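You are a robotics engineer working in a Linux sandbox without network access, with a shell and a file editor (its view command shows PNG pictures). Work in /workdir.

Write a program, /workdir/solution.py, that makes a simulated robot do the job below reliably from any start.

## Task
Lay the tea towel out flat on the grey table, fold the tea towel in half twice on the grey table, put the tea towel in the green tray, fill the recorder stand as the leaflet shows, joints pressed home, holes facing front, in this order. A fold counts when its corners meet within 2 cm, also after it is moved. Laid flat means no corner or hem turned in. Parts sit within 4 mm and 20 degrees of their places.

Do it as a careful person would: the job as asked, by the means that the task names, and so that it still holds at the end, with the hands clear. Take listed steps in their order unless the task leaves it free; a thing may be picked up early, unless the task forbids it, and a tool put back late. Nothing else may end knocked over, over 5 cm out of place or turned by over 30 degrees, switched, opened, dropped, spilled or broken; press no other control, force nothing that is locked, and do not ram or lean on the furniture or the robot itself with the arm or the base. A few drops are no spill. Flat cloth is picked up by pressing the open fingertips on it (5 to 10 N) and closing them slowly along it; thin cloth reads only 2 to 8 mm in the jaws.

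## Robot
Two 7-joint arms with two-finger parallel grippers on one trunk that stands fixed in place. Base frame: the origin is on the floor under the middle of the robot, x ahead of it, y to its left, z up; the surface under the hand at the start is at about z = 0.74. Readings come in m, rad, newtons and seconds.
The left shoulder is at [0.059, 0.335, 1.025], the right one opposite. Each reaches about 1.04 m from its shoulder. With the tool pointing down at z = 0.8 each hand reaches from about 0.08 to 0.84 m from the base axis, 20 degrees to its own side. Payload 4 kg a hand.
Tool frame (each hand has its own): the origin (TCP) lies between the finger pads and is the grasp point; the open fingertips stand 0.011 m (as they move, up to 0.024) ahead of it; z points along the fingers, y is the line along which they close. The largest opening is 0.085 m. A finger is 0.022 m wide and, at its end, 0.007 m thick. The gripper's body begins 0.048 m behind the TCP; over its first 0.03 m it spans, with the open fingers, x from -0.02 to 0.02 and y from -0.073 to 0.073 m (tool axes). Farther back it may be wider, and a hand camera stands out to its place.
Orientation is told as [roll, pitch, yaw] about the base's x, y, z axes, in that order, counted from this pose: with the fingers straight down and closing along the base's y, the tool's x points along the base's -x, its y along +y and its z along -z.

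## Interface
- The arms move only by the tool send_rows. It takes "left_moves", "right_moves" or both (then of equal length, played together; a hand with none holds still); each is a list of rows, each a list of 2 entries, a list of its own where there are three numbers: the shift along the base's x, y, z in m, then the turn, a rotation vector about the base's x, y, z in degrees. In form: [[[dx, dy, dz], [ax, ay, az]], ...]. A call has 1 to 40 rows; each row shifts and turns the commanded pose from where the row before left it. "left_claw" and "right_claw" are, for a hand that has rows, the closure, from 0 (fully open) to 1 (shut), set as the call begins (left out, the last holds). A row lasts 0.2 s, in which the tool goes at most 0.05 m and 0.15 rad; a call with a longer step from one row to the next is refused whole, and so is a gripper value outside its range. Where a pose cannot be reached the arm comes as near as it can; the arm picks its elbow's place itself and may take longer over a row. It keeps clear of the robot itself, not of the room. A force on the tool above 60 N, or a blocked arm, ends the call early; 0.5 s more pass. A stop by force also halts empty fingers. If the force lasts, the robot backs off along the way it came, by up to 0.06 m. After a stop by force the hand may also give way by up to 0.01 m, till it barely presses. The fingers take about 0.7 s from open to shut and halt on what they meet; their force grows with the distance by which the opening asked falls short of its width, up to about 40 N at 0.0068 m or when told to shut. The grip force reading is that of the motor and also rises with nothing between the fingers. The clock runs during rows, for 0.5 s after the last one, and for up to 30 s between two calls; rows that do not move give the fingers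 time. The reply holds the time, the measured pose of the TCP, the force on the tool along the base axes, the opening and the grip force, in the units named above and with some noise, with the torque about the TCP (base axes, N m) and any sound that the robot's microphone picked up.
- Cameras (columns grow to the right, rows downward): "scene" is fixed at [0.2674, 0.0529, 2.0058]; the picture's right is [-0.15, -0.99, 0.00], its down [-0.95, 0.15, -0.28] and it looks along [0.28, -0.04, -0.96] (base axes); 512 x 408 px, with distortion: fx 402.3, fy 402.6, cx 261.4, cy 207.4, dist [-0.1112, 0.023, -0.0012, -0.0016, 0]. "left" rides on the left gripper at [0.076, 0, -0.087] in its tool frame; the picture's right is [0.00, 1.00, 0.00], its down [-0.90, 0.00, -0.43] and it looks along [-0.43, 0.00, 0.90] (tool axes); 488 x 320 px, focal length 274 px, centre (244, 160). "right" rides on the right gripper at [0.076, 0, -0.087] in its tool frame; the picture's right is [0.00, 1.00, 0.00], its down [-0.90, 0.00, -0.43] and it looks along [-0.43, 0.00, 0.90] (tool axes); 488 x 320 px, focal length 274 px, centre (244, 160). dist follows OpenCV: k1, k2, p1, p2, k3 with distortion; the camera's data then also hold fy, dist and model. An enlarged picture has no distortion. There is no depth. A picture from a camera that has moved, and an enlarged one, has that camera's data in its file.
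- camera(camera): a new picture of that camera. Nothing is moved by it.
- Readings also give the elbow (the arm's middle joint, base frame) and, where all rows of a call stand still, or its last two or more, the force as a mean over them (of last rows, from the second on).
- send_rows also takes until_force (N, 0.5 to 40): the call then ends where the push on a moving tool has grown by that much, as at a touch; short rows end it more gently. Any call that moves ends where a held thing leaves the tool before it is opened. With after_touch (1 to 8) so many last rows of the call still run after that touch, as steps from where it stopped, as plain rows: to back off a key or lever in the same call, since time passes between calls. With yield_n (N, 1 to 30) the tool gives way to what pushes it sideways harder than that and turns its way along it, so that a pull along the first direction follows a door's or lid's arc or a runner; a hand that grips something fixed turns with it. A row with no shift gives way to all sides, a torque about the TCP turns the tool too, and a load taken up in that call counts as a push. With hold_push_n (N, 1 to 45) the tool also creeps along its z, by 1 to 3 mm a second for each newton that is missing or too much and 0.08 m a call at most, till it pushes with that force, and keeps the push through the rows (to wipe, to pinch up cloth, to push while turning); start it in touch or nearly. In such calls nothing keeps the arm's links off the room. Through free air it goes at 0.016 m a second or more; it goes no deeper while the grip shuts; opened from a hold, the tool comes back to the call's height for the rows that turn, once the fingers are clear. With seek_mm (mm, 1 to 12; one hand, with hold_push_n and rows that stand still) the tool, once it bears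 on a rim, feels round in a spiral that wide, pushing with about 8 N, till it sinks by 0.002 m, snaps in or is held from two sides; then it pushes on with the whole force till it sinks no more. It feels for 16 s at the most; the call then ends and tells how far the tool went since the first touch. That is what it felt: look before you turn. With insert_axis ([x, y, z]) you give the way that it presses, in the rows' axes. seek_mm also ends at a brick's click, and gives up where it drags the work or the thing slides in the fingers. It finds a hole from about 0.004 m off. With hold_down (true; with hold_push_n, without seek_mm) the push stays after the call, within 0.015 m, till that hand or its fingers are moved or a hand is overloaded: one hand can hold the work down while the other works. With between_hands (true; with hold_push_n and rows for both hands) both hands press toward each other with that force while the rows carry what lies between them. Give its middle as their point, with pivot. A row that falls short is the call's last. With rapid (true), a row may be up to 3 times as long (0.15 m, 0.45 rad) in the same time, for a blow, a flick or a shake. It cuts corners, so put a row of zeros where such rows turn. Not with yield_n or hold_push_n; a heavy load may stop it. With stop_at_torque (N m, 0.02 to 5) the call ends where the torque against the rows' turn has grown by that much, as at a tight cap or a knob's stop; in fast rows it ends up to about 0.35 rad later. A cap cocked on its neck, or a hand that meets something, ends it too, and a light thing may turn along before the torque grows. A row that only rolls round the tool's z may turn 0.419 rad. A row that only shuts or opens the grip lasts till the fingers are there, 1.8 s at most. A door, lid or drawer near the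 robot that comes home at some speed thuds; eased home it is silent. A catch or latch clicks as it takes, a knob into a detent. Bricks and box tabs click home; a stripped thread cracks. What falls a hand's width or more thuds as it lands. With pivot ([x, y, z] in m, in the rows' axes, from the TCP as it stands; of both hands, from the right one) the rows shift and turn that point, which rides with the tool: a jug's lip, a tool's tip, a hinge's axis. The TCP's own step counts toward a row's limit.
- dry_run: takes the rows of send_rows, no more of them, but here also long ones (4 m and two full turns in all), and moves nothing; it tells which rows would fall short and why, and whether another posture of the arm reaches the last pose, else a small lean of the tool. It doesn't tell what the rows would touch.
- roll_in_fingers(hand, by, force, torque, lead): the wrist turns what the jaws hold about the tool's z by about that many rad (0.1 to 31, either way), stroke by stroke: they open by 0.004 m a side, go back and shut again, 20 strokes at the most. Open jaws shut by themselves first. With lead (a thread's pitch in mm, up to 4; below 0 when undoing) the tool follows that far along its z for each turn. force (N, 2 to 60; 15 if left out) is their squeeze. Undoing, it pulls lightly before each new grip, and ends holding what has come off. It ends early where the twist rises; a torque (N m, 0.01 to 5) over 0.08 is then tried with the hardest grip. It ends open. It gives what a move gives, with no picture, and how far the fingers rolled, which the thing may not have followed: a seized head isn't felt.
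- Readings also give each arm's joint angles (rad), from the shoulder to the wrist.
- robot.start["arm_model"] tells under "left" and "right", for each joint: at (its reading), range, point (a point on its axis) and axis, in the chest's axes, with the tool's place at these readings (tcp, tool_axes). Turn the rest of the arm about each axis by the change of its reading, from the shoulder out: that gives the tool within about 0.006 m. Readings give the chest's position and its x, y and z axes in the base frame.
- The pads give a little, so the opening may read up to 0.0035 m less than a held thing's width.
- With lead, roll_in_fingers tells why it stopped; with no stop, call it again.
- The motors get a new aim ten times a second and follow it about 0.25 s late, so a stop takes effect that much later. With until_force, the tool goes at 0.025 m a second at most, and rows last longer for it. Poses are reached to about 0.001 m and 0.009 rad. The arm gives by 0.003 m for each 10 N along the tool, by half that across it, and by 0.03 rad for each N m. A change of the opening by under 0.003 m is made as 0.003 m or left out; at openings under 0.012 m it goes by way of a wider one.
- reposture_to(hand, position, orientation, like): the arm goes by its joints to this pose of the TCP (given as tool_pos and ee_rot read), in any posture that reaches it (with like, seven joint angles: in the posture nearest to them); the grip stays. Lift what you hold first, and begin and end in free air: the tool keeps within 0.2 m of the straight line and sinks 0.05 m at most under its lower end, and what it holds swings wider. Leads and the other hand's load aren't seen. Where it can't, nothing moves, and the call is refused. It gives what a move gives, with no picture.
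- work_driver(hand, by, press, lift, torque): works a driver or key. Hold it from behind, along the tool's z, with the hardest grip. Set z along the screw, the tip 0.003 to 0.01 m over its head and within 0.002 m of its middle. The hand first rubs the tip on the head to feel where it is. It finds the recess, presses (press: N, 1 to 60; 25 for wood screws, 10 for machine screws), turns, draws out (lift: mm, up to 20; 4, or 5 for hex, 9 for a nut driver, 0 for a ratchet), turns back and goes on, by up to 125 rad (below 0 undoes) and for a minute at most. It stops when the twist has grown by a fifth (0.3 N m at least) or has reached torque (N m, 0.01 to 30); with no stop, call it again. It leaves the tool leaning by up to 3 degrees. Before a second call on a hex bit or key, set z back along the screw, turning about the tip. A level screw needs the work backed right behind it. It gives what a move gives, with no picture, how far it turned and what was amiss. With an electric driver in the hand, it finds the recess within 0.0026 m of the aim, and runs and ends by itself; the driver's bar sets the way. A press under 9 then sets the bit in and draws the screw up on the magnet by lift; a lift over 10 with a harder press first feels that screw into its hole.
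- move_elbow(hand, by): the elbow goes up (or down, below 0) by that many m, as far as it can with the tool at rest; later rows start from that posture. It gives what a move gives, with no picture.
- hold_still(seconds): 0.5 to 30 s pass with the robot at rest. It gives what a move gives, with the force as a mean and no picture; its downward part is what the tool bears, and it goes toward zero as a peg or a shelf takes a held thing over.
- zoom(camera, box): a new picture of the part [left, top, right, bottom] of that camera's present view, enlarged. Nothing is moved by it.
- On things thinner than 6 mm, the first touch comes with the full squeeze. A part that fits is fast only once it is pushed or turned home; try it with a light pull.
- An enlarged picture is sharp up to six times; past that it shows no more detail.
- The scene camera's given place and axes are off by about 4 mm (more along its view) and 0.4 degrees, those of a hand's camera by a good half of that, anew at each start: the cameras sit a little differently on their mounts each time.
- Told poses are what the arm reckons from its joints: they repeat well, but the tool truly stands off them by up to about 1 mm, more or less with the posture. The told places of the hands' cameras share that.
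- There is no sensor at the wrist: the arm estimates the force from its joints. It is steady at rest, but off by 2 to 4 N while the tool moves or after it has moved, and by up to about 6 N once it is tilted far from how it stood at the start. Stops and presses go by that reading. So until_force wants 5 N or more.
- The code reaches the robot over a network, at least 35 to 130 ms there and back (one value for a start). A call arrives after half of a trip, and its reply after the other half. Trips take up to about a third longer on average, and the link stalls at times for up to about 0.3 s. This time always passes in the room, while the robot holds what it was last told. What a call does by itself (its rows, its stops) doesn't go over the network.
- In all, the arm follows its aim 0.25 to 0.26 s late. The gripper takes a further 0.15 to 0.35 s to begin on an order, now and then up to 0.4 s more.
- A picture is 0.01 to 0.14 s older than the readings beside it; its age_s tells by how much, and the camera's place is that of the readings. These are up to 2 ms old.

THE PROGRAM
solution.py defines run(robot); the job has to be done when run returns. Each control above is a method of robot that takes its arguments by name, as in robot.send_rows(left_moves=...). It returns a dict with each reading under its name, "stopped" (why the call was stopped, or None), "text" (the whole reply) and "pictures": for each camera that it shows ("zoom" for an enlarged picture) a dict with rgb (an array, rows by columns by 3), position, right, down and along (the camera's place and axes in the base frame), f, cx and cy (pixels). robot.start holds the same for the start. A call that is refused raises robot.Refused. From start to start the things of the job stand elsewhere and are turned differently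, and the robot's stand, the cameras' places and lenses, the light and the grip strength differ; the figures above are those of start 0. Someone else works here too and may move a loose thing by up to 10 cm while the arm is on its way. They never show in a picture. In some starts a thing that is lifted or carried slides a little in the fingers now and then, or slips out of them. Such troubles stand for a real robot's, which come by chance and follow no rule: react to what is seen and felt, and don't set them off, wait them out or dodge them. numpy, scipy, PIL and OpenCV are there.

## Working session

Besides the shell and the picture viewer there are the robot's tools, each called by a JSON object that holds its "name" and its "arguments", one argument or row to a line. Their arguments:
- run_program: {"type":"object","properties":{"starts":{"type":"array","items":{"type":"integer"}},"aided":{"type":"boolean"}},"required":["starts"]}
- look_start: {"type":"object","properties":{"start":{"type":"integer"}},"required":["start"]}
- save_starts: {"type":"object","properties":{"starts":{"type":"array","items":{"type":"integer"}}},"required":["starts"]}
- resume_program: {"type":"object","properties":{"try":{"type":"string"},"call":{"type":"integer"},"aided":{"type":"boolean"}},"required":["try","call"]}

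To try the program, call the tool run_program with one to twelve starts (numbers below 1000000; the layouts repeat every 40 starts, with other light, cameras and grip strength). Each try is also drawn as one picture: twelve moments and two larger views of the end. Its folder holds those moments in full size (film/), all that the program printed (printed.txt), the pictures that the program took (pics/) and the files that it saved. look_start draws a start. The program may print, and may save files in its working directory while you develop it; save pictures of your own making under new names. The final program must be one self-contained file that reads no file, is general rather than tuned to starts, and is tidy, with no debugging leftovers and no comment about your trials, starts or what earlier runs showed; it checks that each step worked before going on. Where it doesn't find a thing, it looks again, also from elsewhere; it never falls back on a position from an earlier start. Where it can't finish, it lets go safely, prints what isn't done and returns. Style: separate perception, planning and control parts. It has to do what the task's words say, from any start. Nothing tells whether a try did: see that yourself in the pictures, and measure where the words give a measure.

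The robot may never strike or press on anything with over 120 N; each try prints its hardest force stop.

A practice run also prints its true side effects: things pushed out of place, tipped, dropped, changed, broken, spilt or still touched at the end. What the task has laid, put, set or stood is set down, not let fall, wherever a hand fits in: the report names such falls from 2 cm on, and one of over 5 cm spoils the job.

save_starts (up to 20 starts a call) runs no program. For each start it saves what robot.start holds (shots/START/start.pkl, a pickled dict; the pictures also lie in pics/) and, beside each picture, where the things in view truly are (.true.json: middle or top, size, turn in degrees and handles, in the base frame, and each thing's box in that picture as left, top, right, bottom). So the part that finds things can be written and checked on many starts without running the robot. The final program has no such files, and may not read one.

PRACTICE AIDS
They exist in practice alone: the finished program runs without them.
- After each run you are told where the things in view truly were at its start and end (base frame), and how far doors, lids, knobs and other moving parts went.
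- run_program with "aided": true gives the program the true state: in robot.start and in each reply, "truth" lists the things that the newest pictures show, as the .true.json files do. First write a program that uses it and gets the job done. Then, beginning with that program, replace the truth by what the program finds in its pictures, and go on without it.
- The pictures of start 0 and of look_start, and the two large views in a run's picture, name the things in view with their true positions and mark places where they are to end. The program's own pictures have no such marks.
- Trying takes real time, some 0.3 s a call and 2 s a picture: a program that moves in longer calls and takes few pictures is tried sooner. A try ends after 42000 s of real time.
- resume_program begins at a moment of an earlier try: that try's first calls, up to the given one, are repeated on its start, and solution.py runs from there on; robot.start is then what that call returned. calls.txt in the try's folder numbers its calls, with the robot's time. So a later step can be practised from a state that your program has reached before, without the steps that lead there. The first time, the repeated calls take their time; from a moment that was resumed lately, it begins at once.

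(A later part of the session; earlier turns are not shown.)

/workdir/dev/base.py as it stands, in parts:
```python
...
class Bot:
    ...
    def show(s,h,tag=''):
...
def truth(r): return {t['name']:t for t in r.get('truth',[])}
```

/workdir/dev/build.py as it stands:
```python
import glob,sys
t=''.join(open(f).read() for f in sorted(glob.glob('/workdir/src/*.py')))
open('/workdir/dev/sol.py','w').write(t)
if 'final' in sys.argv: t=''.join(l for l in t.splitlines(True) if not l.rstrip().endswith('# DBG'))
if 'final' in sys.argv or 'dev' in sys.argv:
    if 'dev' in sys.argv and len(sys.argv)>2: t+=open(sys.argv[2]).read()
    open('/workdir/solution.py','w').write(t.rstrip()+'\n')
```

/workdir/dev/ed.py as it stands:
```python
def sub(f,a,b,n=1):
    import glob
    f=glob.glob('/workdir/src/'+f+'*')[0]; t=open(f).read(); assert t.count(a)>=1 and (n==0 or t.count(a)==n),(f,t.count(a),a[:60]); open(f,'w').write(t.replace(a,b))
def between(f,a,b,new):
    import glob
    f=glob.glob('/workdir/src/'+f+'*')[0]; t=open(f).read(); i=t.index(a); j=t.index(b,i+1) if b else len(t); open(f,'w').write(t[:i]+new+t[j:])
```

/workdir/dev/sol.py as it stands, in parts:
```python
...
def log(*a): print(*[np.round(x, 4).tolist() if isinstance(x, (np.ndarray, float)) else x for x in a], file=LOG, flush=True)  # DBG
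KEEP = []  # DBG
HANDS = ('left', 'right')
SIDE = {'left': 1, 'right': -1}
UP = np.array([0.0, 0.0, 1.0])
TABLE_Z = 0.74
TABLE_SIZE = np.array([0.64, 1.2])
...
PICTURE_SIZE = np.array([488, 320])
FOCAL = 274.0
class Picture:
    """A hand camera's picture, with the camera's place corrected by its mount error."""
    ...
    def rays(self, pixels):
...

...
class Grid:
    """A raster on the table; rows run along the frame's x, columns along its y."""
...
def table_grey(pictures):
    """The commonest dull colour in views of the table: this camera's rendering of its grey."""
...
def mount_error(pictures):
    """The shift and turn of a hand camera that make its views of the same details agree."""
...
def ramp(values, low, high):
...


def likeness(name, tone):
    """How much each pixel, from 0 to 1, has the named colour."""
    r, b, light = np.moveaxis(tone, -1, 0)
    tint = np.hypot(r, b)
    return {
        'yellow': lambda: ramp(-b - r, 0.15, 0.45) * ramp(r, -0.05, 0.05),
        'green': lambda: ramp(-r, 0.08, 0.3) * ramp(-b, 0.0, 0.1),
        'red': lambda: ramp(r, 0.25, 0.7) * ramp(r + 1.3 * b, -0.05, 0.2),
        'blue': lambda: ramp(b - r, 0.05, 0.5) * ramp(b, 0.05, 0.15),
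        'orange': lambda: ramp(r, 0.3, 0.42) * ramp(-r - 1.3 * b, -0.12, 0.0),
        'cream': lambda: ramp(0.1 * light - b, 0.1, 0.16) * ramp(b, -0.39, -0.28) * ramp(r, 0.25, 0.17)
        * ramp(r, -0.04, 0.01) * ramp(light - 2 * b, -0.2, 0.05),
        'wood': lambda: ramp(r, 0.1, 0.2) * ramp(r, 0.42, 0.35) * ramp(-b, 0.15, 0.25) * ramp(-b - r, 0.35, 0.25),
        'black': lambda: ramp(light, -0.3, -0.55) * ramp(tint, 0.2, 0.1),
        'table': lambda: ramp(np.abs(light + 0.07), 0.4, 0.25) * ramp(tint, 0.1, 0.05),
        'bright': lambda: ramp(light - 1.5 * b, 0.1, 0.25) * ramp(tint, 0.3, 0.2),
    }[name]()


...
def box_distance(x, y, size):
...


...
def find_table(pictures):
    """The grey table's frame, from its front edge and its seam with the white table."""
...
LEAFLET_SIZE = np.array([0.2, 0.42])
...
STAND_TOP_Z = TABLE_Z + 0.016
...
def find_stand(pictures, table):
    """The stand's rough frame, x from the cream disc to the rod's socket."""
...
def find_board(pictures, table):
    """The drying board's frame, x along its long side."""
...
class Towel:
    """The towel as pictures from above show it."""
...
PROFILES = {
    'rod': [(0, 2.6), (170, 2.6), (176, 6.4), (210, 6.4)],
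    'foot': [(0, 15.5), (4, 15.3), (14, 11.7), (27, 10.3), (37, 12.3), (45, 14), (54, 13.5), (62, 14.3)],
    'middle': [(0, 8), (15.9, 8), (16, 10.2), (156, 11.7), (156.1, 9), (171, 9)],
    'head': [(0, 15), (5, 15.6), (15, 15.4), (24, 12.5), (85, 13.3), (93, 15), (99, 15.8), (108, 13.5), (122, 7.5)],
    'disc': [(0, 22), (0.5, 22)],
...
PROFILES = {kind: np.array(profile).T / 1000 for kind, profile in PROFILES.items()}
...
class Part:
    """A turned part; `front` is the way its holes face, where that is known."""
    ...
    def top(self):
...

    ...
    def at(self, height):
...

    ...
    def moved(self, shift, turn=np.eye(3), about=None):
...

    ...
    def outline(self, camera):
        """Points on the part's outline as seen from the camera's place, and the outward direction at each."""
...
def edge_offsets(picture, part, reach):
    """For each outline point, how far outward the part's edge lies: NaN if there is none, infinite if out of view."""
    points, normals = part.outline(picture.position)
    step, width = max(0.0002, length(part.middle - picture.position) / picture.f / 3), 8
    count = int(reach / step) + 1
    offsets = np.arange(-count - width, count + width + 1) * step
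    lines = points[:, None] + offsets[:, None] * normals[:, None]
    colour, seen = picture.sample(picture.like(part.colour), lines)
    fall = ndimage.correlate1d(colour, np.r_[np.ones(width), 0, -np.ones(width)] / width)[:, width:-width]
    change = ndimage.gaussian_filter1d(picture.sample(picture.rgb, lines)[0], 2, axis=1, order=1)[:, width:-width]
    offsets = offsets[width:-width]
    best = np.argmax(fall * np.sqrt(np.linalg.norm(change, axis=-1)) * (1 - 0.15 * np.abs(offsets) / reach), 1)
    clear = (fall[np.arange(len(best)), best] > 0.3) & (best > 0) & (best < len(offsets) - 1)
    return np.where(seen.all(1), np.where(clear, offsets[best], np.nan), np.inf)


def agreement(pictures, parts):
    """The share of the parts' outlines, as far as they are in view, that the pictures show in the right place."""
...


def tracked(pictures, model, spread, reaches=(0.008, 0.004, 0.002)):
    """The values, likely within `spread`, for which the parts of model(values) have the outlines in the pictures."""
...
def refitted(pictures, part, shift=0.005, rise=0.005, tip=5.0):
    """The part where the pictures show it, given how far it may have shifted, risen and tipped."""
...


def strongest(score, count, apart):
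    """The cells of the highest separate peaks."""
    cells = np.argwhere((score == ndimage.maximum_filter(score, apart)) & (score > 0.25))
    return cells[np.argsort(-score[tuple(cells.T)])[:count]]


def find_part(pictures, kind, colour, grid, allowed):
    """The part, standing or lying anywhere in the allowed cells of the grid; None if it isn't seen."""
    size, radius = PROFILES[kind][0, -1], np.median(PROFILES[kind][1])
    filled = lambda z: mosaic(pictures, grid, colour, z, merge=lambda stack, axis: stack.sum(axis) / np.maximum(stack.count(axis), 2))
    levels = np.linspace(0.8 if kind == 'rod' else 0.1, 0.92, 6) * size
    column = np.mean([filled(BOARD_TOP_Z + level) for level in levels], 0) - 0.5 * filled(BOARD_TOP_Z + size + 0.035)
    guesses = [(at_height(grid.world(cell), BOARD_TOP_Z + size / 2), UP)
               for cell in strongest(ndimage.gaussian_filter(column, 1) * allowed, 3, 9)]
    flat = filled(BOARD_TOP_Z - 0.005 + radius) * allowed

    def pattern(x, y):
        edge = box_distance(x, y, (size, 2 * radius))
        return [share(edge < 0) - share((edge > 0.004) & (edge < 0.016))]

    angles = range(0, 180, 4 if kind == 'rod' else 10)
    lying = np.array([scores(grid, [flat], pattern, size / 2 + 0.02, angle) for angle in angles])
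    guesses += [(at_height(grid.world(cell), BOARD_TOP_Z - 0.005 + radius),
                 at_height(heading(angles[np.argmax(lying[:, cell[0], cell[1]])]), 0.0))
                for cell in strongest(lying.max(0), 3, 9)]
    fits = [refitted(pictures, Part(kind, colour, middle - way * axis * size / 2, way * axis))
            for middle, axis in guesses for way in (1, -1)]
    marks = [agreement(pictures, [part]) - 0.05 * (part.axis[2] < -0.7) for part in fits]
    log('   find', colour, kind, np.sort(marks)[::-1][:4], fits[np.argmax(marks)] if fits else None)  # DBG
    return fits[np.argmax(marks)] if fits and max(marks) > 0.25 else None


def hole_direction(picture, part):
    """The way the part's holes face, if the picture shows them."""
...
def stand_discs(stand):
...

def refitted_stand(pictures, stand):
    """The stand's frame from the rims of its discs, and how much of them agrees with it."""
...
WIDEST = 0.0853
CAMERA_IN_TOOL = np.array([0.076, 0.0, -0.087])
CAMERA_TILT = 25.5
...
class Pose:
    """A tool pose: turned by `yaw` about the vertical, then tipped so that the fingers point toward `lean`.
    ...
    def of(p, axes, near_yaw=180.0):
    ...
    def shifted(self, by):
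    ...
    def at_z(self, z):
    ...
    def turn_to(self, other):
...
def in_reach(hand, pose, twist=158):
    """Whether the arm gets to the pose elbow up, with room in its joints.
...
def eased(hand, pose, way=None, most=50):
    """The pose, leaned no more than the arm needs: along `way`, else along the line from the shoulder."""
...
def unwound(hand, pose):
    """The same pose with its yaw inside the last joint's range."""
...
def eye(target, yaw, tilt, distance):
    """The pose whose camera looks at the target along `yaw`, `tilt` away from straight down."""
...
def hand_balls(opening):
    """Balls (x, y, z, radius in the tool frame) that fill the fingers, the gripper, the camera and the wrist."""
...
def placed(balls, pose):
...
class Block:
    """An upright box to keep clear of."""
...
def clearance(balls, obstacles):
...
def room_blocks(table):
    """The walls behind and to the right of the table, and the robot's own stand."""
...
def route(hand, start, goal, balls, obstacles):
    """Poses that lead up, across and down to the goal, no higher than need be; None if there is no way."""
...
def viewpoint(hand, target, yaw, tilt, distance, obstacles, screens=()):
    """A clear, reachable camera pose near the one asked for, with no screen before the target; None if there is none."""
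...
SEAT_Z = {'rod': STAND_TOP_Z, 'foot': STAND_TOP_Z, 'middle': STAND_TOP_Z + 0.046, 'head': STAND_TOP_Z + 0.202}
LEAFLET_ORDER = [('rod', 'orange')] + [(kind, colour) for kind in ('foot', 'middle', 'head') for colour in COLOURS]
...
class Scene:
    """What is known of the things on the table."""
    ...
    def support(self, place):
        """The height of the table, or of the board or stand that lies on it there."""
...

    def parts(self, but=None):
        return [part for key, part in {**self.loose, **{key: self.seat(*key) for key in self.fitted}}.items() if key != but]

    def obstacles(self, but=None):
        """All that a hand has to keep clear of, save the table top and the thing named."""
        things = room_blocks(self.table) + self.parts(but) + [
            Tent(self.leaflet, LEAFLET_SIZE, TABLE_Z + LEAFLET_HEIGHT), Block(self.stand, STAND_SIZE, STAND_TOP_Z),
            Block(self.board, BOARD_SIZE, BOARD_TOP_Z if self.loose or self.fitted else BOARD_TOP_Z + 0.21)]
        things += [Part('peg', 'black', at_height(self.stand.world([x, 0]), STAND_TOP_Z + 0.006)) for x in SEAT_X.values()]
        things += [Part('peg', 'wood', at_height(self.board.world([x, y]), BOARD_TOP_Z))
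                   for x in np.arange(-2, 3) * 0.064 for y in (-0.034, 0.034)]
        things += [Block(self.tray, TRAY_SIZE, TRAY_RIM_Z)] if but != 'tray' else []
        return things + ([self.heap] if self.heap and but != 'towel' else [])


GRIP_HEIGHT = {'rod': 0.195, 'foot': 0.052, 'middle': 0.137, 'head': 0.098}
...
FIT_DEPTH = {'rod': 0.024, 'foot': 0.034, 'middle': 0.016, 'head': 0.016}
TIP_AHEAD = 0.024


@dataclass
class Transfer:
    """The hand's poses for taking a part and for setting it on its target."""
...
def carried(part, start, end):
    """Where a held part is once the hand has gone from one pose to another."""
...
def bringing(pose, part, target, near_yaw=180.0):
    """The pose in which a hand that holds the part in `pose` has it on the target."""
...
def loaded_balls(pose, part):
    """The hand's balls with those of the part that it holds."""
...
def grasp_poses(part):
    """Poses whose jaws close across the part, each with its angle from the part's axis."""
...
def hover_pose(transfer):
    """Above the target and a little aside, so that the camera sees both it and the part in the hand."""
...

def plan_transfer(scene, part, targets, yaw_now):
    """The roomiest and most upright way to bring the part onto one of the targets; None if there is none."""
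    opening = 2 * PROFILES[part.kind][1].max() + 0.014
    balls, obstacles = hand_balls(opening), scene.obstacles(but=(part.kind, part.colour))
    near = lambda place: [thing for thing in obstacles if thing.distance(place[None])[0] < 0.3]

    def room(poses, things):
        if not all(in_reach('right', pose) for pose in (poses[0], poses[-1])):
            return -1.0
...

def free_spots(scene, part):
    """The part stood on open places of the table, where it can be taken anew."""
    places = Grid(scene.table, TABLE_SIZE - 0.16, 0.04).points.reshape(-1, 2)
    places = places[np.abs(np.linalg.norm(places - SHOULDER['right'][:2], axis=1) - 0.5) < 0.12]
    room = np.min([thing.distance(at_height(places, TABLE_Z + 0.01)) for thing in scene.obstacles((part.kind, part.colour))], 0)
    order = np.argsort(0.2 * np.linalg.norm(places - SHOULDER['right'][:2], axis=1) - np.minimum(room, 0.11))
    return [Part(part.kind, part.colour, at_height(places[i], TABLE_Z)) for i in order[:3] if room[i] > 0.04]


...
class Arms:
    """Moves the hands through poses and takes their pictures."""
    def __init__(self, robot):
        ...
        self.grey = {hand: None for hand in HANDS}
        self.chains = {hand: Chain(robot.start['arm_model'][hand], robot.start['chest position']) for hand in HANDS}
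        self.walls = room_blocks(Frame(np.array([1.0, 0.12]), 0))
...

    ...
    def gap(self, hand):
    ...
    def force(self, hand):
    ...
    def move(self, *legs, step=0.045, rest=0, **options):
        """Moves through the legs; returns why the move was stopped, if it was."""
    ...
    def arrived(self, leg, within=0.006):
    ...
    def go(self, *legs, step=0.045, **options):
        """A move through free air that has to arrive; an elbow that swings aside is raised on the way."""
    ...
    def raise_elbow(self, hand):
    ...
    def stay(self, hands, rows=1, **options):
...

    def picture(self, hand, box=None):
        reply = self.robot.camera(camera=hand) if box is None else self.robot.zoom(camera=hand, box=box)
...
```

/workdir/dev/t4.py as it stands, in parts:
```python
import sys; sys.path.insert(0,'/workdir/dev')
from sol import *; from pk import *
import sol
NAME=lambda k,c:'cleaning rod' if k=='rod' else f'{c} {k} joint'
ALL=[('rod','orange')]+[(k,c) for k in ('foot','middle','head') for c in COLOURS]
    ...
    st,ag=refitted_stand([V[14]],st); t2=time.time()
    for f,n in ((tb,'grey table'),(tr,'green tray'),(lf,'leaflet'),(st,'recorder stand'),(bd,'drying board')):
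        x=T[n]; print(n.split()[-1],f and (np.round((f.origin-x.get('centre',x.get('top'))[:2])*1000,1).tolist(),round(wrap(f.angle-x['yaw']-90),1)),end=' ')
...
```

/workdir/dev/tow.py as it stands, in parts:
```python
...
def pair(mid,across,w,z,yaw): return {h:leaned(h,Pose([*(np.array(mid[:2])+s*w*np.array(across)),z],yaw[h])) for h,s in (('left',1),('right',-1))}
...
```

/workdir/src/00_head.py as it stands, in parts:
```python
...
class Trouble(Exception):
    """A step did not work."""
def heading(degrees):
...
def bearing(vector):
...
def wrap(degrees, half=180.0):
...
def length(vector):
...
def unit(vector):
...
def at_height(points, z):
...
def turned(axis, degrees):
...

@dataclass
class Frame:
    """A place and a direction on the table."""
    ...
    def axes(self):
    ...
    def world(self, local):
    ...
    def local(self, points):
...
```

View /workdir/view/a.png

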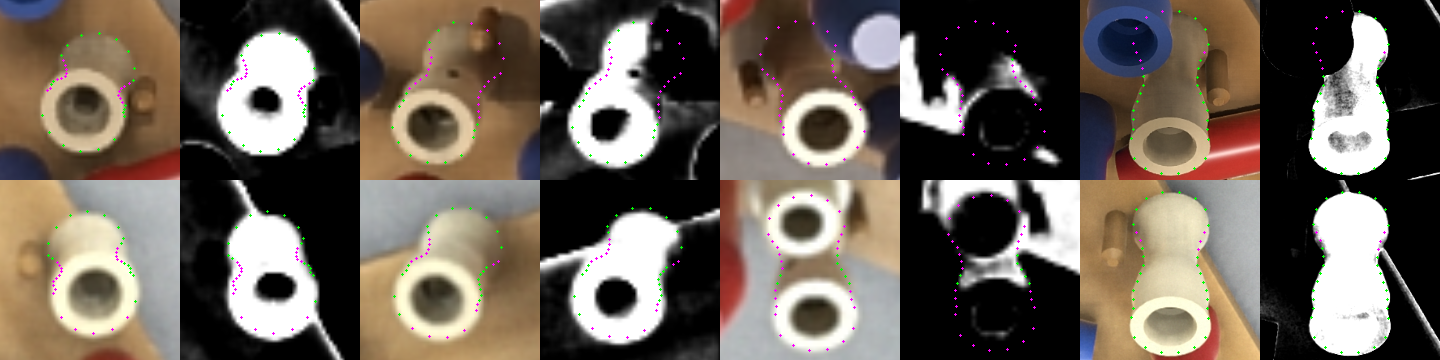

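```bash
cd /workdir && python - <<'E'
import sys; sys.path.insert(0,'/workdir/dev')
from ed import *
between('20',"        'cream': lambda","        'wood'","""        'cream': lambda: ramp(0.35 * np.maximum(light - 0.1, 0) - b, 0.1, 0.16) * ramp(b, -0.39, -0.28)
        * ramp(r, 0.25, 0.17) * ramp(r, -0.05, -0.01) * ramp(light - 2 * b, -0.35, -0.05),
""")
sub('40',"""    return np.where(seen.all(1), np.where(clear, offsets[best], np.nan), np.inf)
""","""    rays = points[:, None] + np.linspace(-0.04, 0.04, 17)[:, None] * unit(points - picture.position)[:, None]
    exposed = part.distance(rays.reshape(-1, 3)).reshape(len(points), -1).min(1) > -0.0005
    return np.where(seen.all(1) & exposed, np.where(clear, offsets[best], np.nan), np.inf)
""")
between('40','def find_part','    size, radius','''def find_part(pictures, kind, colour, grid, allowed, support):
    """The part, standing or lying anywhere in the allowed cells of the grid; None if it isn't seen."""
''')
between('40','    guesses = [(at','    flat =','''    guesses = [(grid.world(cell), size / 2, UP, 5 if kind == 'rod' else 0.5)
               for cell in strongest(ndimage.gaussian_filter(column, 1) * allowed, 3, 9)]
''')
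between('40','    guesses += [','    marks = [agr','''    guesses += [(grid.world(cell), radius, at_height(heading(angles[np.argmax(lying[:, cell[0], cell[1]])]), 0.0), 5)
                for cell in strongest(lying.max(0), 3, 9)]
    fits = [refitted(pictures, Part(kind, colour, at_height(place, support(place) + above) - way * axis * size / 2, way * axis),
                     rise=0.001, tip=tip) for place, above, axis, tip in guesses for way in (1, -1)]
''')
between('55','    def parts(','    def obstacles','''    def parts(self, but=None):
        known = {**self.loose, **{key: self.seat(*key) for key in self.fitted}}
        return [part for key, part in known.items() if key != but]

    def search(self, pictures, key, grid):
        """Looks for a loose part in the pictures, away from the things that could be taken for it."""
        places = grid.points.reshape(-1, 2)
        allowed = (box_distance(*self.leaflet.local(places).T, LEAFLET_SIZE) > -0.02) \\
            & (box_distance(*self.table.local(places).T, TABLE_SIZE) < 0)
        for other in self.parts(key) + stand_discs(self.stand):
            if other.colour == key[1]:
                allowed &= other.distance(at_height(places, other.middle[2])) > 0.008
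        return find_part(pictures, *key, grid, allowed.reshape(grid.shape), self.support)

''')
E
cat > src/75_survey.py <<'E'

SURVEY_VIEWS = [((0.6, 0.33), 80, 20, 0.48), ((0.6, 0.1), 280, 25, 0.5), ((0.68, 0.28), 180, 0, 0.5),
                ((0.45, 0.28), 180, 0, 0.5)]
SECOND_VIEWS = [((0.62, 0.4), 180, 0, 0.58), ((0.7, 0.16), 180, -8, 0.56), ((0.42, 0.2), 180, 0, 0.58)]
REST = {hand: Pose([0.4, 0.3 * SIDE[hand], 1.13], 180, (10, 0)) for hand in HANDS}


def look_round(arms, views):
    """Pictures by both hands; each view is given for the left hand, and the right one mirrors it."""
    pictures = {hand: [] for hand in HANDS}
    for (x, y), yaw, tilt, distance in views:
        arms.go({hand: eye([x, y * SIDE[hand], TABLE_Z], 180 + (yaw - 180) * SIDE[hand], tilt, distance) for hand in HANDS})
        for hand in HANDS:
            pictures[hand].append(arms.picture(hand))
    return pictures


def survey(arms):
    """Tunes the hand cameras and finds the table and the large things on it."""
    arms.raise_elbow('right')
    arms.go({hand: arms.pose(hand).at_z(1.1) for hand in HANDS}, opening=WIDEST)
    pictures = []
    for hand, own in look_round(arms, SURVEY_VIEWS).items():
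        arms.tune(hand, own + [Picture(arms.robot.start['pictures'][hand])])
        pictures += [arms.tuned(hand, picture.data) for picture in own]
    for again in (True, False):
        table = find_table(pictures)
        things = [table and find(pictures, table) for find in (find_tray, find_leaflet, find_stand, find_board)]
        log('survey', table, things)  # DBG
        if None not in things:
            arms.walls = room_blocks(table)
            return Scene(table, *things), pictures
        if again:
            pictures = sum(look_round(arms, SECOND_VIEWS).values(), [])
    raise Trouble('the table, tray, leaflet, stand or board was not found')


class Worker:
    """What the two jobs share: getting a hand about the table and looking at things."""

    def __init__(self, arms, scene):
        self.arms, self.scene = arms, scene

    def travel(self, hand, goal, balls=None, but=None, **options):
        balls = hand_balls(WIDEST) if balls is None else balls
        way = route(hand, self.arms.pose(hand), goal, balls, self.scene.obstacles(but))
        if way is None:
            raise Trouble('there is no clear way for the hand')
        self.arms.go(*({hand: pose} for pose in way), **options)

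    def look(self, hand, target, yaw, tilt, distance, size=None, screens=()):
        """A picture of the target by an empty hand, enlarged to a thing's size if that is given."""
        pose = viewpoint(hand, target, yaw, tilt, distance, self.scene.obstacles(), screens)
        if pose is None:
            return None
        self.travel(hand, pose, opening=WIDEST)
        return self.arms.picture(hand) if size is None else self.arms.close_up(hand, target, size)

E
cat > src/90_recorder.py <<'E'

PECKS = [np.zeros(2)] + [reach * heading(angle) for reach, count in ((0.0016, 6), (0.0032, 10))
                         for angle in np.arange(count) * 360 / count]
BELOW = {'middle': 'foot', 'head': 'middle'}


class RecorderJob(Worker):
    """Fills the stand with the right hand, in the leaflet's order."""

    def __init__(self, arms, scene):
        super().__init__(arms, scene)
        self.hold = None

    @property
    def pose(self):
        return self.arms.pose('right')

    @property
    def held(self):
        part, pose = self.hold
        return carried(part, pose, self.pose)

    def run(self):
        """Returns what is left undone."""
        self.survey_board()
        undone = {}
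        for key in LEAFLET_ORDER:
            try:
                if (BELOW.get(key[0]), key[1]) in undone:
                    raise Trouble('the joint below it is missing')
                self.fit(key)
            except Trouble as trouble:
                undone[key] = f'the {key[1]} {key[0]} is not in the stand ({trouble})'
        return list(undone.values())

    def views_round(self, place, distance):
        pictures = (self.look('right', at_height(place, TABLE_Z + 0.06), yaw, 30, distance) for yaw in (325, 250, 110, 35))
        return [picture for picture in pictures if picture]

    def survey_board(self):
        """Finds the board anew, and all loose parts on and about it."""
        pictures = self.views_round(self.scene.board.origin, 0.38)
        self.arms.tune('right', pictures)
        pictures = [self.arms.tuned('right', picture.data) for picture in pictures]
        self.scene.board = find_board(pictures, self.scene.table) or self.scene.board
        self.scene.loose = {}
        for key in sorted(LEAFLET_ORDER, key=lambda key: -PROFILES[key[0]][0, -1]):
            if key not in self.scene.fitted:
                self.note(key, self.scene.search(pictures, key, Grid(self.scene.board, (0.56, 0.44), 0.003)))

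    def note(self, key, part):
        self.scene.loose.pop(key, None)
        if part:
            self.scene.loose[key] = part

    def seek(self, key):
        """Looks for a part that is not where it was last seen: about the board, then all over the table."""
        self.survey_board()
        for place in (self.scene.stand.origin, self.scene.table.world([-0.08, 0.12])):
            if key not in self.scene.loose:
                self.note(key, self.scene.search(self.views_round(place, 0.42), key, Grid(Frame(place, 0), (0.6, 0.7), 0.003)))
        if key not in self.scene.loose:
            raise Trouble('it was not found')

    def find_stand_again(self):
        for yaw, distance in ((40, 0.42), (300, 0.5)):
            picture = self.look('right', at_height(self.scene.stand.origin, STAND_TOP_Z), yaw, 20, distance)
            stand = picture and find_stand([picture], self.scene.table)
            if stand:
                self.scene.stand = refitted_stand([picture], stand)[0]
                return
        raise Trouble('the stand was not found')

    def fit(self, key):
        """Brings one part onto its seat, by way of a new grip if it lies or faces the wrong way."""
        for attempt in range(7):
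            try:
                log('FIT', key, attempt)  # DBG
                part = self.inspect(key)
                direct = (part.front is not None or part.kind == 'rod') and (part.upright or part.kind == 'rod') \
                    and plan_transfer(self.scene, part, [self.scene.seat(*key)], self.pose.yaw)
                transfer = direct or plan_transfer(self.scene, part, free_spots(self.scene, part), self.pose.yaw)
                log('plan', bool(direct), transfer)  # DBG
                if not transfer:
                    raise Trouble('there is no room to take it')
                self.take(part, transfer)
                if direct:
                    return self.seat(transfer)
                self.stand_up(transfer)
            except Trouble as trouble:
                log('TROUBLE', trouble)  # DBG
                last = trouble
                self.recover(key)
            else:
                last = Trouble('its holes were not seen')
        raise last

    def recover(self, key):
        """Sets down what the hand still holds, and checks where the stand is."""
        self.arms.move({'right': eased('right', self.pose.shifted(0.07 * UP))})
        if self.hold and self.arms.gap('right') > 0.004:
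            transfer = plan_putting(self.scene, self.held, self.pose, free_spots(self.scene, self.held))
            if transfer is None:
                raise Trouble('there is no room to set it down')
            self.stand_up(transfer)
        elif self.hold:
            self.note(key, None)
        self.hold = None
        self.find_stand_again()

    def inspect(self, key):
        """Looks closely at a loose part, from one side after another till its holes show."""
        if key not in self.scene.loose:
            self.seek(key)
        part, pictures = self.scene.loose[key], []
        first = self.scene.board.angle if part.front is None else bearing(-part.front)
        yaws = [first + turn for turn in (0, 120, 240, 180, 60, 300)]
        while yaws:
            picture = self.look('right', part.at(0.55 * part.length), yaws.pop(0), 40, 0.2 + part.length / 2,
                                part.length + 0.02, self.scene.parts(key))
            if picture is None:
                continue
            pictures.append(picture)
            part = refitted(pictures, part, 0.002, 0.0002, 0.1 if part.upright and part.kind != 'rod' else 1)
            log('inspect', part, agreement([picture], [part]), self.true(key))  # DBG
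            if agreement(pictures, [part]) < 0.25:
                self.note(key, None)
                raise Trouble('it is not where it was seen')
            if part.kind == 'rod' or not part.upright:
                break
            front = hole_direction(picture, part)
            if front is not None:
                settled = part.front is not None or abs(wrap(bearing(front) - bearing(picture.position - part.base))) < 50
                part, yaws = replace(part, front=front), [] if settled else [bearing(-front)]
        self.note(key, part)
        return part

    def take(self, part, transfer):
        """Checks from just above that the part is still there, grips it and lifts it off its peg."""
        key = part.kind, part.colour
        self.travel('right', transfer.take.shifted(0.075 * UP), hand_balls(transfer.opening), key, opening=transfer.opening)
        picture = self.arms.close_up('right', part.middle, 0.12)
        log('hover', agreement([picture], [refitted([picture], part, 0.001, 0.0002, 0.1)]), refitted([picture], part, 0.001, 0.0002, 0.1), self.true(key))  # DBG
        if agreement([picture], [refitted([picture], part, 0.001, 0.0002, 0.1)]) < 0.2:
            self.note(key, None)
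            raise Trouble('it has been moved')
        if self.arms.move({'right': transfer.take}, step=0.015) or not self.arms.arrived({'right': transfer.take}):
            raise Trouble('the fingers met something')
        self.arms.stay(['right'], opening=0)
        axis = unit(part.axis - (part.axis @ self.pose.axes[:, 1]) * self.pose.axes[:, 1])
        grip = part.at((self.pose.p - part.base) @ part.axis)
        centred = part.moved(-self.pose.local(grip)[1] * self.pose.axes[:, 1],
                             Rotation.align_vectors([axis], [part.axis])[0].as_matrix(), grip)
        self.hold = centred, self.pose
        self.check_hold()
        self.arms.go({'right': self.pose.shifted(0.045 * UP)}, step=0.012)
        self.check_hold()

    def check_hold(self):
        if self.arms.gap('right') < 0.004:
            raise Trouble('it is not in the fingers')

    def carry(self, transfer):
        """Brings the part above its target and sees how it sits in the fingers; returns the pictures."""
        self.travel('right', hover_pose(transfer), loaded_balls(self.pose, self.held), (self.held.kind, self.held.colour))
        self.check_hold()
        pictures = [self.arms.picture('right'), self.arms.close_up('right', self.held.base, 0.09)]
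        part, fit = refitted_in_hand(pictures, self.held, self.pose.p, self.pose.axes)
        log('in hand', self.pose.local(part.base) - self.pose.local(self.held.base), fit, part, self.true((part.kind, part.colour)))  # DBG
        if fit < 0.2:
            raise Trouble('it has slid in the fingers')
        self.hold = part, self.pose
        return pictures

    def poise(self, target, above):
        """Holds the part in line with the target, a little above it."""
        goal = target.moved(above * UP)
        pose = bringing(self.pose, self.held, goal, self.pose.yaw)
        self.arms.go({'right': pose.shifted(0.004 * UP)}, {'right': pose}, step=0.015)
        for _ in range(3):
            miss = (goal.base - self.held.base)[:2]
            if length(miss) > 0.0005:
                self.arms.move({'right': self.pose.shifted(miss)})

    def push_down(self, by, force, step=0.003):
        """Lowers the hand by so much at most; returns whether it met that force."""
        return bool(self.arms.move({'right': self.pose.shifted(-by * UP)}, step=step, until_force=force))

    def release(self, opening):
        self.arms.stay(['right'], opening=opening)
        self.hold = None
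        self.arms.go({'right': self.pose.shifted(0.04 * UP)}, {'right': eased('right', self.pose.shifted(0.07 * UP))}, step=0.02)

    def stand_up(self, transfer):
        """Stands the held part on the table."""
        self.carry(transfer)
        target = replace(transfer.target, front=None)
        self.poise(target, 0.006)
        self.push_down(0.02, 6, 0.002)
        self.note((target.kind, target.colour), replace(target, base=at_height(self.held.base, TABLE_Z), front=self.held.front))
        self.release(transfer.opening)

    def aim(self, pictures, key):
        """The part's seat as the pictures show it: on the stand itself, or on the joint below."""
        stand, fit = refitted_stand(pictures, self.scene.stand)
        log('stand', stand, fit, self.arms.truth.get('recorder stand', {}).get('centre'))  # DBG
        if fit < 0.2:
            raise Trouble('the stand has been moved')
        if key[0] not in BELOW:
            self.scene.stand = stand
            return self.scene.seat(*key)
        below = refitted(pictures, replace(self.scene, stand=stand).seat(BELOW[key[0]], key[1]), 0.002, 0.0001, 0.5)
        log('below', below, agreement(pictures, [below]), self.true((BELOW[key[0]], key[1])))  # DBG
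        return replace(self.scene.seat(*key), base=at_height(below.top, SEAT_Z[key[0]]))

    def seat(self, transfer):
        """Sets the held part on its seat, presses it home and checks that it is there."""
        kind, colour = key = self.held.kind, self.held.colour
        seat = self.aim(self.carry(transfer), key)
        short = lambda: self.held.base[2] - seat.base[2]
        for peck in PECKS:
            self.poise(seat.moved(at_height(peck, 0.0)), FIT_DEPTH[kind] + 0.004)
            self.push_down(short() + 0.005, 6 if kind == 'rod' else 16)
            self.check_hold()
            log('short', short())  # DBG
            if short() < FIT_DEPTH[kind] - (0.008 if kind == 'rod' else 0.003):
                break
        else:
            raise Trouble('it did not go in')
        if kind != 'rod':
            self.push_down(short() + 0.02, 40, 0.002)
            log('short', short())  # DBG
        self.release(transfer.opening)
        picture = self.arms.close_up('right', seat.middle, 0.12)
        found = refitted([picture], seat, 0.001, 0.003, 5 if kind == 'rod' else 0.5)
        log('seated', found, found.base[2] - seat.base[2], agreement([picture], [found]), self.true(key))  # DBG
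        self.note(key, None)
        self.scene.fitted.append(key)

    def true(self, key):  # DBG
        t = self.arms.truth.get('cleaning rod' if key[0] == 'rod' else f'{key[1]} {key[0]} joint')  # DBG
        return t and ('T', t['centre'], t['tilt'], wrap(t['yaw'] - 90))  # DBG

E
python - <<'E'
import sys; sys.path.insert(0,'/workdir/dev')
from ed import *
sub('40','def strongest','''def refitted_in_hand(pictures, part, tcp, axes):
    """A held part, which may have slid or swung between the jaws, and how well the pictures agree with it."""
    slid = lambda start, v: start.moved(axes[:, 0] * v[0] + part.axis * v[1], turned(axes[:, 1], v[2]), tcp)
    fits = []
    for down, swing in itertools.product((0, 0.008, 0.018), (0, -5, 5, -12, 12)):
        start = slid(part, (0, -down, swing))
        found = slid(start, tracked(pictures, lambda v: [slid(start, v)], [0.002, 0.001, 2]))
        fits.append((agreement(pictures, [found]) - 0.1 * bool(down or swing), found))
    fit, found = max(fits, key=lambda pair: pair[0])
    return found, fit


def strongest''')
between('65','def plan_transfer','def free_spots','''def jaw_opening(part):
    return 2 * PROFILES[part.kind][1].max() + 0.014


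def things_about(scene, part):
    return [thing for thing in scene.obstacles(but=(part.kind, part.colour)) if thing.distance(part.top[None])[0] < 0.25]


def room_at(poses, balls, things):
    """The hand's clearance in the poses, as far as more of it matters; below zero if they are out of reach."""
    if not (in_reach('right', poses[0]) and in_reach('right', poses[-1])):
        return -1.0
    return min(clearance(np.concatenate([placed(balls, pose) for pose in poses]), things), AMPLE_ROOM)


def plan_putting(scene, part, take, targets):
    """The best way to set a part, held in the pose `take`, on one of the targets; None if there is none."""
    options, balls = [], hand_balls(jaw_opening(part))
    for target in targets:
        first, things = bringing(take, part, target), things_about(scene, target)
        for spin in range(0, 360, 20) if part.front is None or target.front is None else (0,):
            turn = turned(UP, spin)
            put = unwound('right', Pose.of(target.base + turn @ (first.p - target.base), turn @ first.axes))
            transfer = Transfer(take, put, jaw_opening(part), target, 0.0)
            transfer.room = room_at([put.shifted(-0.005 * UP), put.shifted(0.02 * UP), hover_pose(transfer)], balls, things)
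            if transfer.room > LEAST_ROOM:
                options.append(transfer)
    return max(options, key=lambda option: option.room - 0.00001 * option.put.turn_to(take), default=None)


def plan_transfer(scene, part, targets, yaw_now):
    """The roomiest and most upright way to bring the part onto one of the targets; None if there is none."""
    balls, things, takes = hand_balls(jaw_opening(part)), things_about(scene, part), []
    for take, lean in grasp_poses(part):
        room = room_at([take.shifted(UP * rise) for rise in (0, 0.025, 0.05, 0.075)], balls, things)
        if room > LEAST_ROOM and clearance(placed(balls, take), [part]) > LEAST_ROOM:
            takes.append((room, 0.0002 * lean + 0.00001 * abs(take.yaw - yaw_now), take))
    best_mark, best = -np.inf, None
    for room, cost, take in sorted(takes, key=lambda option: option[1] - option[0]):
        if room - cost <= best_mark + 0.001:
            break
        transfer = plan_putting(scene, part, take, targets)
        if transfer and min(room, transfer.room) - cost > best_mark:
            best_mark, best = min(room, transfer.room) - cost, replace(transfer, room=min(room, transfer.room))
    return best


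''')
sub('65','TIP_AHEAD = 0.024\n','TIP_AHEAD = 0.024\nLEAST_ROOM, AMPLE_ROOM = 0.002, 0.014\n')
between('70','    def picture(',None,'''    def tune(self, hand, pictures):
        """Learns from these pictures and earlier ones how a camera sits and how it shows grey."""
        self.samples[hand] = self.samples[hand][:5] + pictures
        self.mount[hand] = mount_error(self.samples[hand])
        self.grey[hand] = table_grey(self.samples[hand][:5])

    def tuned(self, hand, data):
        return Picture(data, self.mount[hand], self.grey[hand])

    def picture(self, hand):
        reply = self.robot.camera(camera=hand)
        self.keep(hand, reply)  # DBG
        return self.tuned(hand, reply['pictures'][hand])

    def close_up(self, hand, target, size):
        """An enlarged picture that shows at least `size` about the target."""
        seen = (self.pose(hand).local(target) - CAMERA_IN_TOOL) @ turned([0, -1, 0], CAMERA_TILT)
        half = PICTURE_SIZE / 2 * np.clip(FOCAL * size / seen[2] / PICTURE_SIZE[1], 1 / 6, 1)
        middle = np.clip(PICTURE_SIZE / 2 + FOCAL * np.array([seen[1], -seen[0]]) / seen[2], half, PICTURE_SIZE - half)
        reply = self.robot.zoom(camera=hand, box=[round(value) for value in (*(middle - half), *(middle + half))])
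        self.keep(hand, reply)  # DBG
        return self.tuned(hand, reply['pictures']['zoom'])

    def keep(self, hand, reply):  # DBG
        self.calls += 1; self.truth = {t['name']: t for t in reply.get('truth') or []}  # DBG
        KEEP.append(dict(next(iter(reply['pictures'].values())), hand=hand, call=self.calls, truth=self.truth, mount=self.mount.get(hand), grey=self.grey.get(hand), poses={h: (self.pose(h).p, self.pose(h).yaw, self.pose(h).lean, self.gap(h)) for h in HANDS}))  # DBG

''')
sub('70',"        self.chains =","        self.samples = {hand: [] for hand in HANDS}\n        self.chains =")
for f in ('00','40','50','55','65','30'): sub(f,'@dataclass\n','@dataclass(eq=False)\n',0)
E
cat > dev/x1.py <<'E'

def run(robot):
    try:
        arms=Arms(robot); scene,pics=survey(arms)
        tw=Towel(pics,scene.table.world([-.05,0]),.755,.002); (c,sz,an)=cv2.minAreaRect(tw.outline.astype('f4')); scene.heap=Block(Frame(np.array(c),an),np.array(sz)-.02,.78)
        log(RecorderJob(arms,scene).run())
    except Exception:
        import traceback; log(traceback.format_exc())
    finally: pickle.dump(KEEP,open('views.pkl','wb'))
E
python dev/build.py dev dev/x1.py
cat > dev/t6.py <<'E'
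import sys; sys.path.insert(0,'/workdir/dev')
from t4 import *; from tru import things
F=lambda t:Frame(np.array(t.get('centre',t.get('top'))[:2]),t['yaw']+90)
def scene_of(s):
    T=things(s); tb=F(T['grey table']) if 'grey table' in T else Frame(np.array(T['leaflet']['centre'][:2])+[-.2,.32],T['leaflet']['yaw']+90)
    sc=Scene(tb,F(T['green tray']) if 'green tray' in T else F(T['towel tray']) if 'towel tray' in T else Frame(tb.world([-.07,.33]),0),F(T['leaflet']) if 'leaflet' in T else Frame(tb.world([.205,-.3]),tb.angle),F(T['recorder stand']),F(T['drying board']))
    return sc,T
if __name__=='__main__':
  sol.log=lambda *a:0
  for s in range(40):
    sc,T=scene_of(s); o=[]; t0=time.time()
    for k,c in ALL:
        t=T.get(NAME(k,c))
        if not t: continue
        ax=UP if t['tilt']<10 else at_height(heading(t['yaw']+90),0.)
        sc.loose[k,c]=Part(k,c,np.array(t['centre'])-ax*PROFILES[k][0,-1]/2,ax,at_height(heading(t['yaw']-90),0.) if k!='rod' and t['tilt']<10 else None)
    for key in ALL:
        p=sc.loose.get(key)
        if p:
          tr=p.upright and plan_transfer(sc,p,[sc.seat(*key)],180); tag=''
          if not tr: tr=plan_transfer(sc,p,free_spots(sc,p),180); tag='S' if p.upright else 'L'
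          if tr and not route('right',tr.take.shifted(.045*UP),hover_pose(tr),loaded_balls(tr.take,p),sc.obstacles(key)): tag+='R!'
          o.append(tag+(f'{tr.room*1000:.0f}/{length(tr.put.lean):.0f}' if tr else 'NONE')); del sc.loose[key]
        sc.fitted.append(key)
    print(s,*[x if x!='14/0' else '.' for x in o],f'{time.time()-t0:.0f}s')
E
python dev/t6.py
```

```text
0 14/6 . . . . . . . . . 5s
1 14/20 . . . 14/12 . . 14/6 . . 4s
2 . . . 13/0 . . . . . . 4s
3 . . . . . . . . . . 4s
4 . . . . . . . . . . 4s
5 14/12 14/12 . . 14/6 . . 14/6 . . 4s
6 . . . 13/0 . . . . . . 4s
7 14/12 . . . . . . 14/6 . . 4s
8 . . . 13/0 . . . . . . 4s
9 . 10/6 9/0 13/0 . . . . . . 4s
10 14/12 10/6 . . . . . 14/6 . . 4s
11 14/6 . . . . . . 14/6 . . 4s
12 14/6 . 14/6 13/0 . . . . . . 4s
13 . 14/12 10/0 . . . . L3/50 . . 4s
14 14/20 . . 14/6 14/12 14/6 . LR!3/80 . . 4s
15 . . . . . . . . . . 4s
16 14/6 . . . . . . . . . 4s
17 14/20 . . 13/0 14/12 . . 14/6 . . 4s
18 . . . 13/0 . . . . . . 5s
19 . . . . . . . LNONE . . 3s
20 . . . . . . . . . 3s
21 . . . . . . . . . . 5s
22 . 14/30 14/12 12/6 . . . LNONE . . 3s
23 . . . . . . . . . 4s
24 . 13/12 . . . . . . . . 4s
25 14/6 . . . . . 14/6 . . 4s
26 . 14/12 . . . . . . . . 4s
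27 . S9/30 6/12 13/6 . . . . . . 4s
28 14/6 9/6 . 13/0 . . . . . . 4s
29 14/6 . 7/0 . . . . L5/50 . . 4s
30 14/12 . . . 14/12 . . 14/6 . . 4s
31 . 12/0 . . . . . . . . 4s
32 14/20 . . . 14/6 . . 14/12 . . 4s
33 . . . 13/0 . . . . . . 4s
34 14/12 . . . 14/6 . . 14/12 . . 4s
35 14/12 . . 10/0 14/12 . . . . . 4s
36 . . LNONE . . . . . . . 4s
37 14/12 . . 6/0 14/6 . . L5/70 . . 3s
38 14/6 . . . . . . . . . 4s
39 14/12 . . 10/0 14/6 . . . LNONE . 3s
```

{"name": "run_program", "arguments": {
  "starts": [51],
  "aided": true
}}

```text
start 51: the program ran to its end; ended at 459 s after 202 calls; force stops 0; side effects: none; picture: runs/030_start51/film.png
truly, at the start (base frame, m): tea towel middle [0.558, 0.101, 0.757], its own corners [[0.443, 0.155, 0.741], [0.525, 0.112, 0.741], [0.678, 0.016, 0.772], [0.551, 0.223, 0.742]], 30% lying open; grey table top [0.641, 0.085, 0.74], turned -89.0 degrees; towel tray top [0.577, 0.42, 0.744], turned -86.0 degrees; recorder stand middle [0.557, -0.044, 0.765], turned -69.0 degrees; cleaning rod middle [0.721, -0.31, 0.855], turned -85.0 degrees; cream foot joint middle [0.522, -0.265, 0.781], turned -85.0 degrees; red foot joint middle [0.464, -0.338, 0.781], turned -85.0 degrees; blue foot joint middle [0.458, -0.27, 0.781], turned -85.0 degrees; cream middle joint middle [0.592, -0.327, 0.835], turned -85.0 degrees; cream head joint middle [0.634, -0.237, 0.811], turned 72.0 degrees; red middle joint middle [0.656, -0.322, 0.835], turned -85.0 degrees; red head joint middle [0.586, -0.26, 0.811], turned -85.0 degrees; blue middle joint middle [0.713, -0.249, 0.835], turned -85.0 degrees; blue head joint middle [0.528, -0.333, 0.811], turned -85.0 degrees; drying board middle [0.589, -0.293, 0.759],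 turned -85.0 degrees; leaflet middle [0.862, -0.27, 0.873], turned -89.0 degrees
truly, at the end (base frame, m): tea towel middle [0.558, 0.101, 0.757], its own corners [[0.443, 0.155, 0.741], [0.525, 0.112, 0.741], [0.678, 0.016, 0.772], [0.551, 0.223, 0.742]], 30% lying open; grey table top [0.641, 0.085, 0.74], turned -89.0 degrees; towel tray top [0.577, 0.42, 0.744], turned -86.0 degrees; recorder stand middle [0.557, -0.044, 0.765], turned -69.0 degrees; cleaning rod middle [0.776, -0.046, 0.745], turned -47.0 degrees; cream foot joint middle [0.459, -0.082, 0.787], turned -68.0 degrees; red foot joint middle [0.465, -0.339, 0.781], turned -85.0 degrees; blue foot joint middle [0.599, -0.028, 0.787], turned -74.0 degrees; cream middle joint middle [0.532, -0.174, 0.757], turned -131.0 degrees; cream head joint middle [0.46, -0.083, 0.879], turned -80.0 degrees; red middle joint middle [0.656, -0.322, 0.835], turned -85.0 degrees; red head joint middle [0.586, -0.26, 0.811], turned -85.0 degrees; blue middle joint middle [0.599, -0.028, 0.888], turned -69.0 degrees; blue head joint middle [0.599, -0.028, 1.019], turned -70.0 degrees; green tray middle [0.577, 0.42, 0.755], turned -86.0 degrees; drying board middle [0.589, -0.294, 0.759], turned -85.0 degrees
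```

```bash
cd /workdir && cat > dev/lg.sh <<'E'
#!/bin/bash
# compact recorder log
grep -v '^   find\|^   elbow\|^   holes' runs/$1/log.txt | awk '/^   #/{ if ($0 ~ /force|snap|leant|block|thud|left the/) print; next} {print}' | sed -e 's/Transfer(take=//; s/opening=.*room=/ /; s/Frame(origin=array(//g; s/angle=np.float64//g; s/\([0-9]\.[0-9]\{4\}\)[0-9]*/\1/g; s/ e\[[^]]*\]//; s/the force on the tool.*/F/; s/0\././g; s/, / /g' | cut -c1-${2:-190}
E
chmod +x dev/lg.sh; dev/lg.sh 030_start51 | head -70; grep -c elbow runs/030_start51/log.txt
```

```text
mount [-.049 -.1362 -2.3133 -.0122 .3005 -.0478] 423 146 660
mount [-1.6822 2.8709 -2.6884 .0846 -.0528 -.0386] 273 136 492
leaflet score 2.5467
stand score 1.4029
board score 1.2944
survey [.6424 .0885]) (1.0)) [[.5784 .4197 ]) (4.2662)) [ .8738 -.2618]) angle=3.0) [ .5562 -.0450]) angle=21.0) [ .5906 -.2934]) angle=4.5)]
mount [-1.4422 2.2758 -2.3377 .1266 -.0375 -.0486] 707 363 1451
board score 1.467
FIT ('rod' 'orange') 0
inspect [orange rod [.72 -.3094 .8542] tilt 4.4@62 front None] .75 ('T' [.721 -.31 .855] 4 -175.0)
plan True <[.7227 -.3038 .9489] y230 l8@43> put=<[.663 -.0046 .9559] y230 l12@50>  .014)
hover .7353 [orange rod [.721 -.3104 .8542] tilt 4.4@63 front None] ('T' [.721 -.31 .855] 4 -175.0)
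in hand [-.0127 .0 -.0031] .7889 [orange rod [.6468 -.0251 .9247] tilt 3.3@54 front None] ('T' [.651 -.021 .925] 1 -176.0)
stand [ .5574 -.0436]) (21.0000)) .8043 [.557 -.044 .765]
short -.0011
seated [orange rod [.6649 -.0024 .861] tilt .0@0 front None] .0 .0 ('T' [.683 -.083 .745] 89 -128.0)
FIT ('foot' 'blue') 0
inspect [blue foot [.4598 -.2704 .7811] tilt .2@112 front None] .8438 ('T' [.458 -.27 .781] 0 -175.0)
plan True <[.4598 -.2703 .8071] y246 l0@-68> put=<[.5995 -.0275 .813] y261 l0@180>  .014)
hover .8636 [blue foot [.4588 -.2707 .7811] tilt .2@112 front -174] ('T' [.458 -.27 .781] 0 -175.0)
in hand [-.002 -.0 -.0001] .8095 [blue foot [.5968 -.0505 .8598] tilt .9@59 front -159] ('T' [.597 -.051 .859] 1 -164.0)
stand [ .5572 -.0440]) (21.1416)) .9184 [.557 -.044 .765]
   #55 t120 r<[.5996 -.0262 .8442] y261 l1@66> F[-.1 -1.3 -.4] g.0263 16   F
short .0302
short -.0
seated [blue foot [.5995 -.0275 .7865] tilt .0@41 front -159] -.0005 .5 ('T' [.599 -.027 .787] 0 -165.0)
FIT ('foot' 'red') 0
inspect [red foot [.586 -.2589 .782] tilt 179.8@-117 front None] .5625 ('T' [.465 -.339 .781] 0 -175.0)
plan False None
TROUBLE there is no room to take it
stand score 1.5192
FIT ('foot' 'red') 1
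inspect [red foot [.586 -.2587 .782] tilt 179.8@-117 front None] .5625 ('T' [.465 -.339 .781] 0 -175.0)
plan False None
TROUBLE there is no room to take it
stand score 1.5112
FIT ('foot' 'red') 2
inspect [red foot [.5859 -.2587 .782] tilt 179.6@-117 front None] .5625 ('T' [.465 -.339 .781] 0 -175.0)
plan False None
TROUBLE there is no room to take it
stand score 1.5102
FIT ('foot' 'red') 3
inspect [red foot [.5859 -.2589 .782] tilt 179.5@-117 front None] .5625 ('T' [.465 -.339 .781] 0 -175.0)
plan False None
TROUBLE there is no room to take it
stand score 1.5146
FIT ('foot' 'red') 4
inspect [red foot [.586 -.2588 .782] tilt 179.4@-118 front None] .5625 ('T' [.465 -.339 .781] 0 -175.0)
plan False None
TROUBLE there is no room to take it
stand score 1.5084
FIT ('foot' 'red') 5
inspect [red foot [.586 -.2589 .782] tilt 179.4@-120 front None] .5312 ('T' [.465 -.339 .781] 0 -175.0)
plan False None
TROUBLE there is no room to take it
stand score 1.5145
FIT ('foot' 'red') 6
inspect [red foot [.5863 -.2587 .782] tilt 179.4@-119 front None] .5625 ('T' [.465 -.339 .781] 0 -175.0)
plan False None
TROUBLE there is no room to take it
stand score 1.5038
FIT ('foot' 'cream') 0
inspect [cream foot [.5231 -.2653 .7819] tilt .2@-41 front None] .9375 ('T' [.523 -.265 .781] 0 -175.0)
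plan True <[.5232 -.2653 .8079] y315 l0@139> put=<[.4598 -.082 .813] y331 l0@0>  .014)
hover 1.0 [cream foot [.5233 -.2655 .7819] tilt .2@-42 front -175] ('T' [.523 -.265 .781] 0 -175.0)
in hand [-.0003 .0 .0002] .5952 [cream foot [.4802 -.0931 .861] tilt .1@27 front -158] ('T' [.48 -.093 .86] 0 -159.0)
stand [ .5574 -.0439]) (21.6691)) .9111 [.557 -.044 .765]
short .0011
short -.0107
seated [cream foot [.4599 -.0824 .7875] tilt .0@81 front -158] .0005 .5455 ('T' [.459 -.082 .787] 0 -158.0)
2
```

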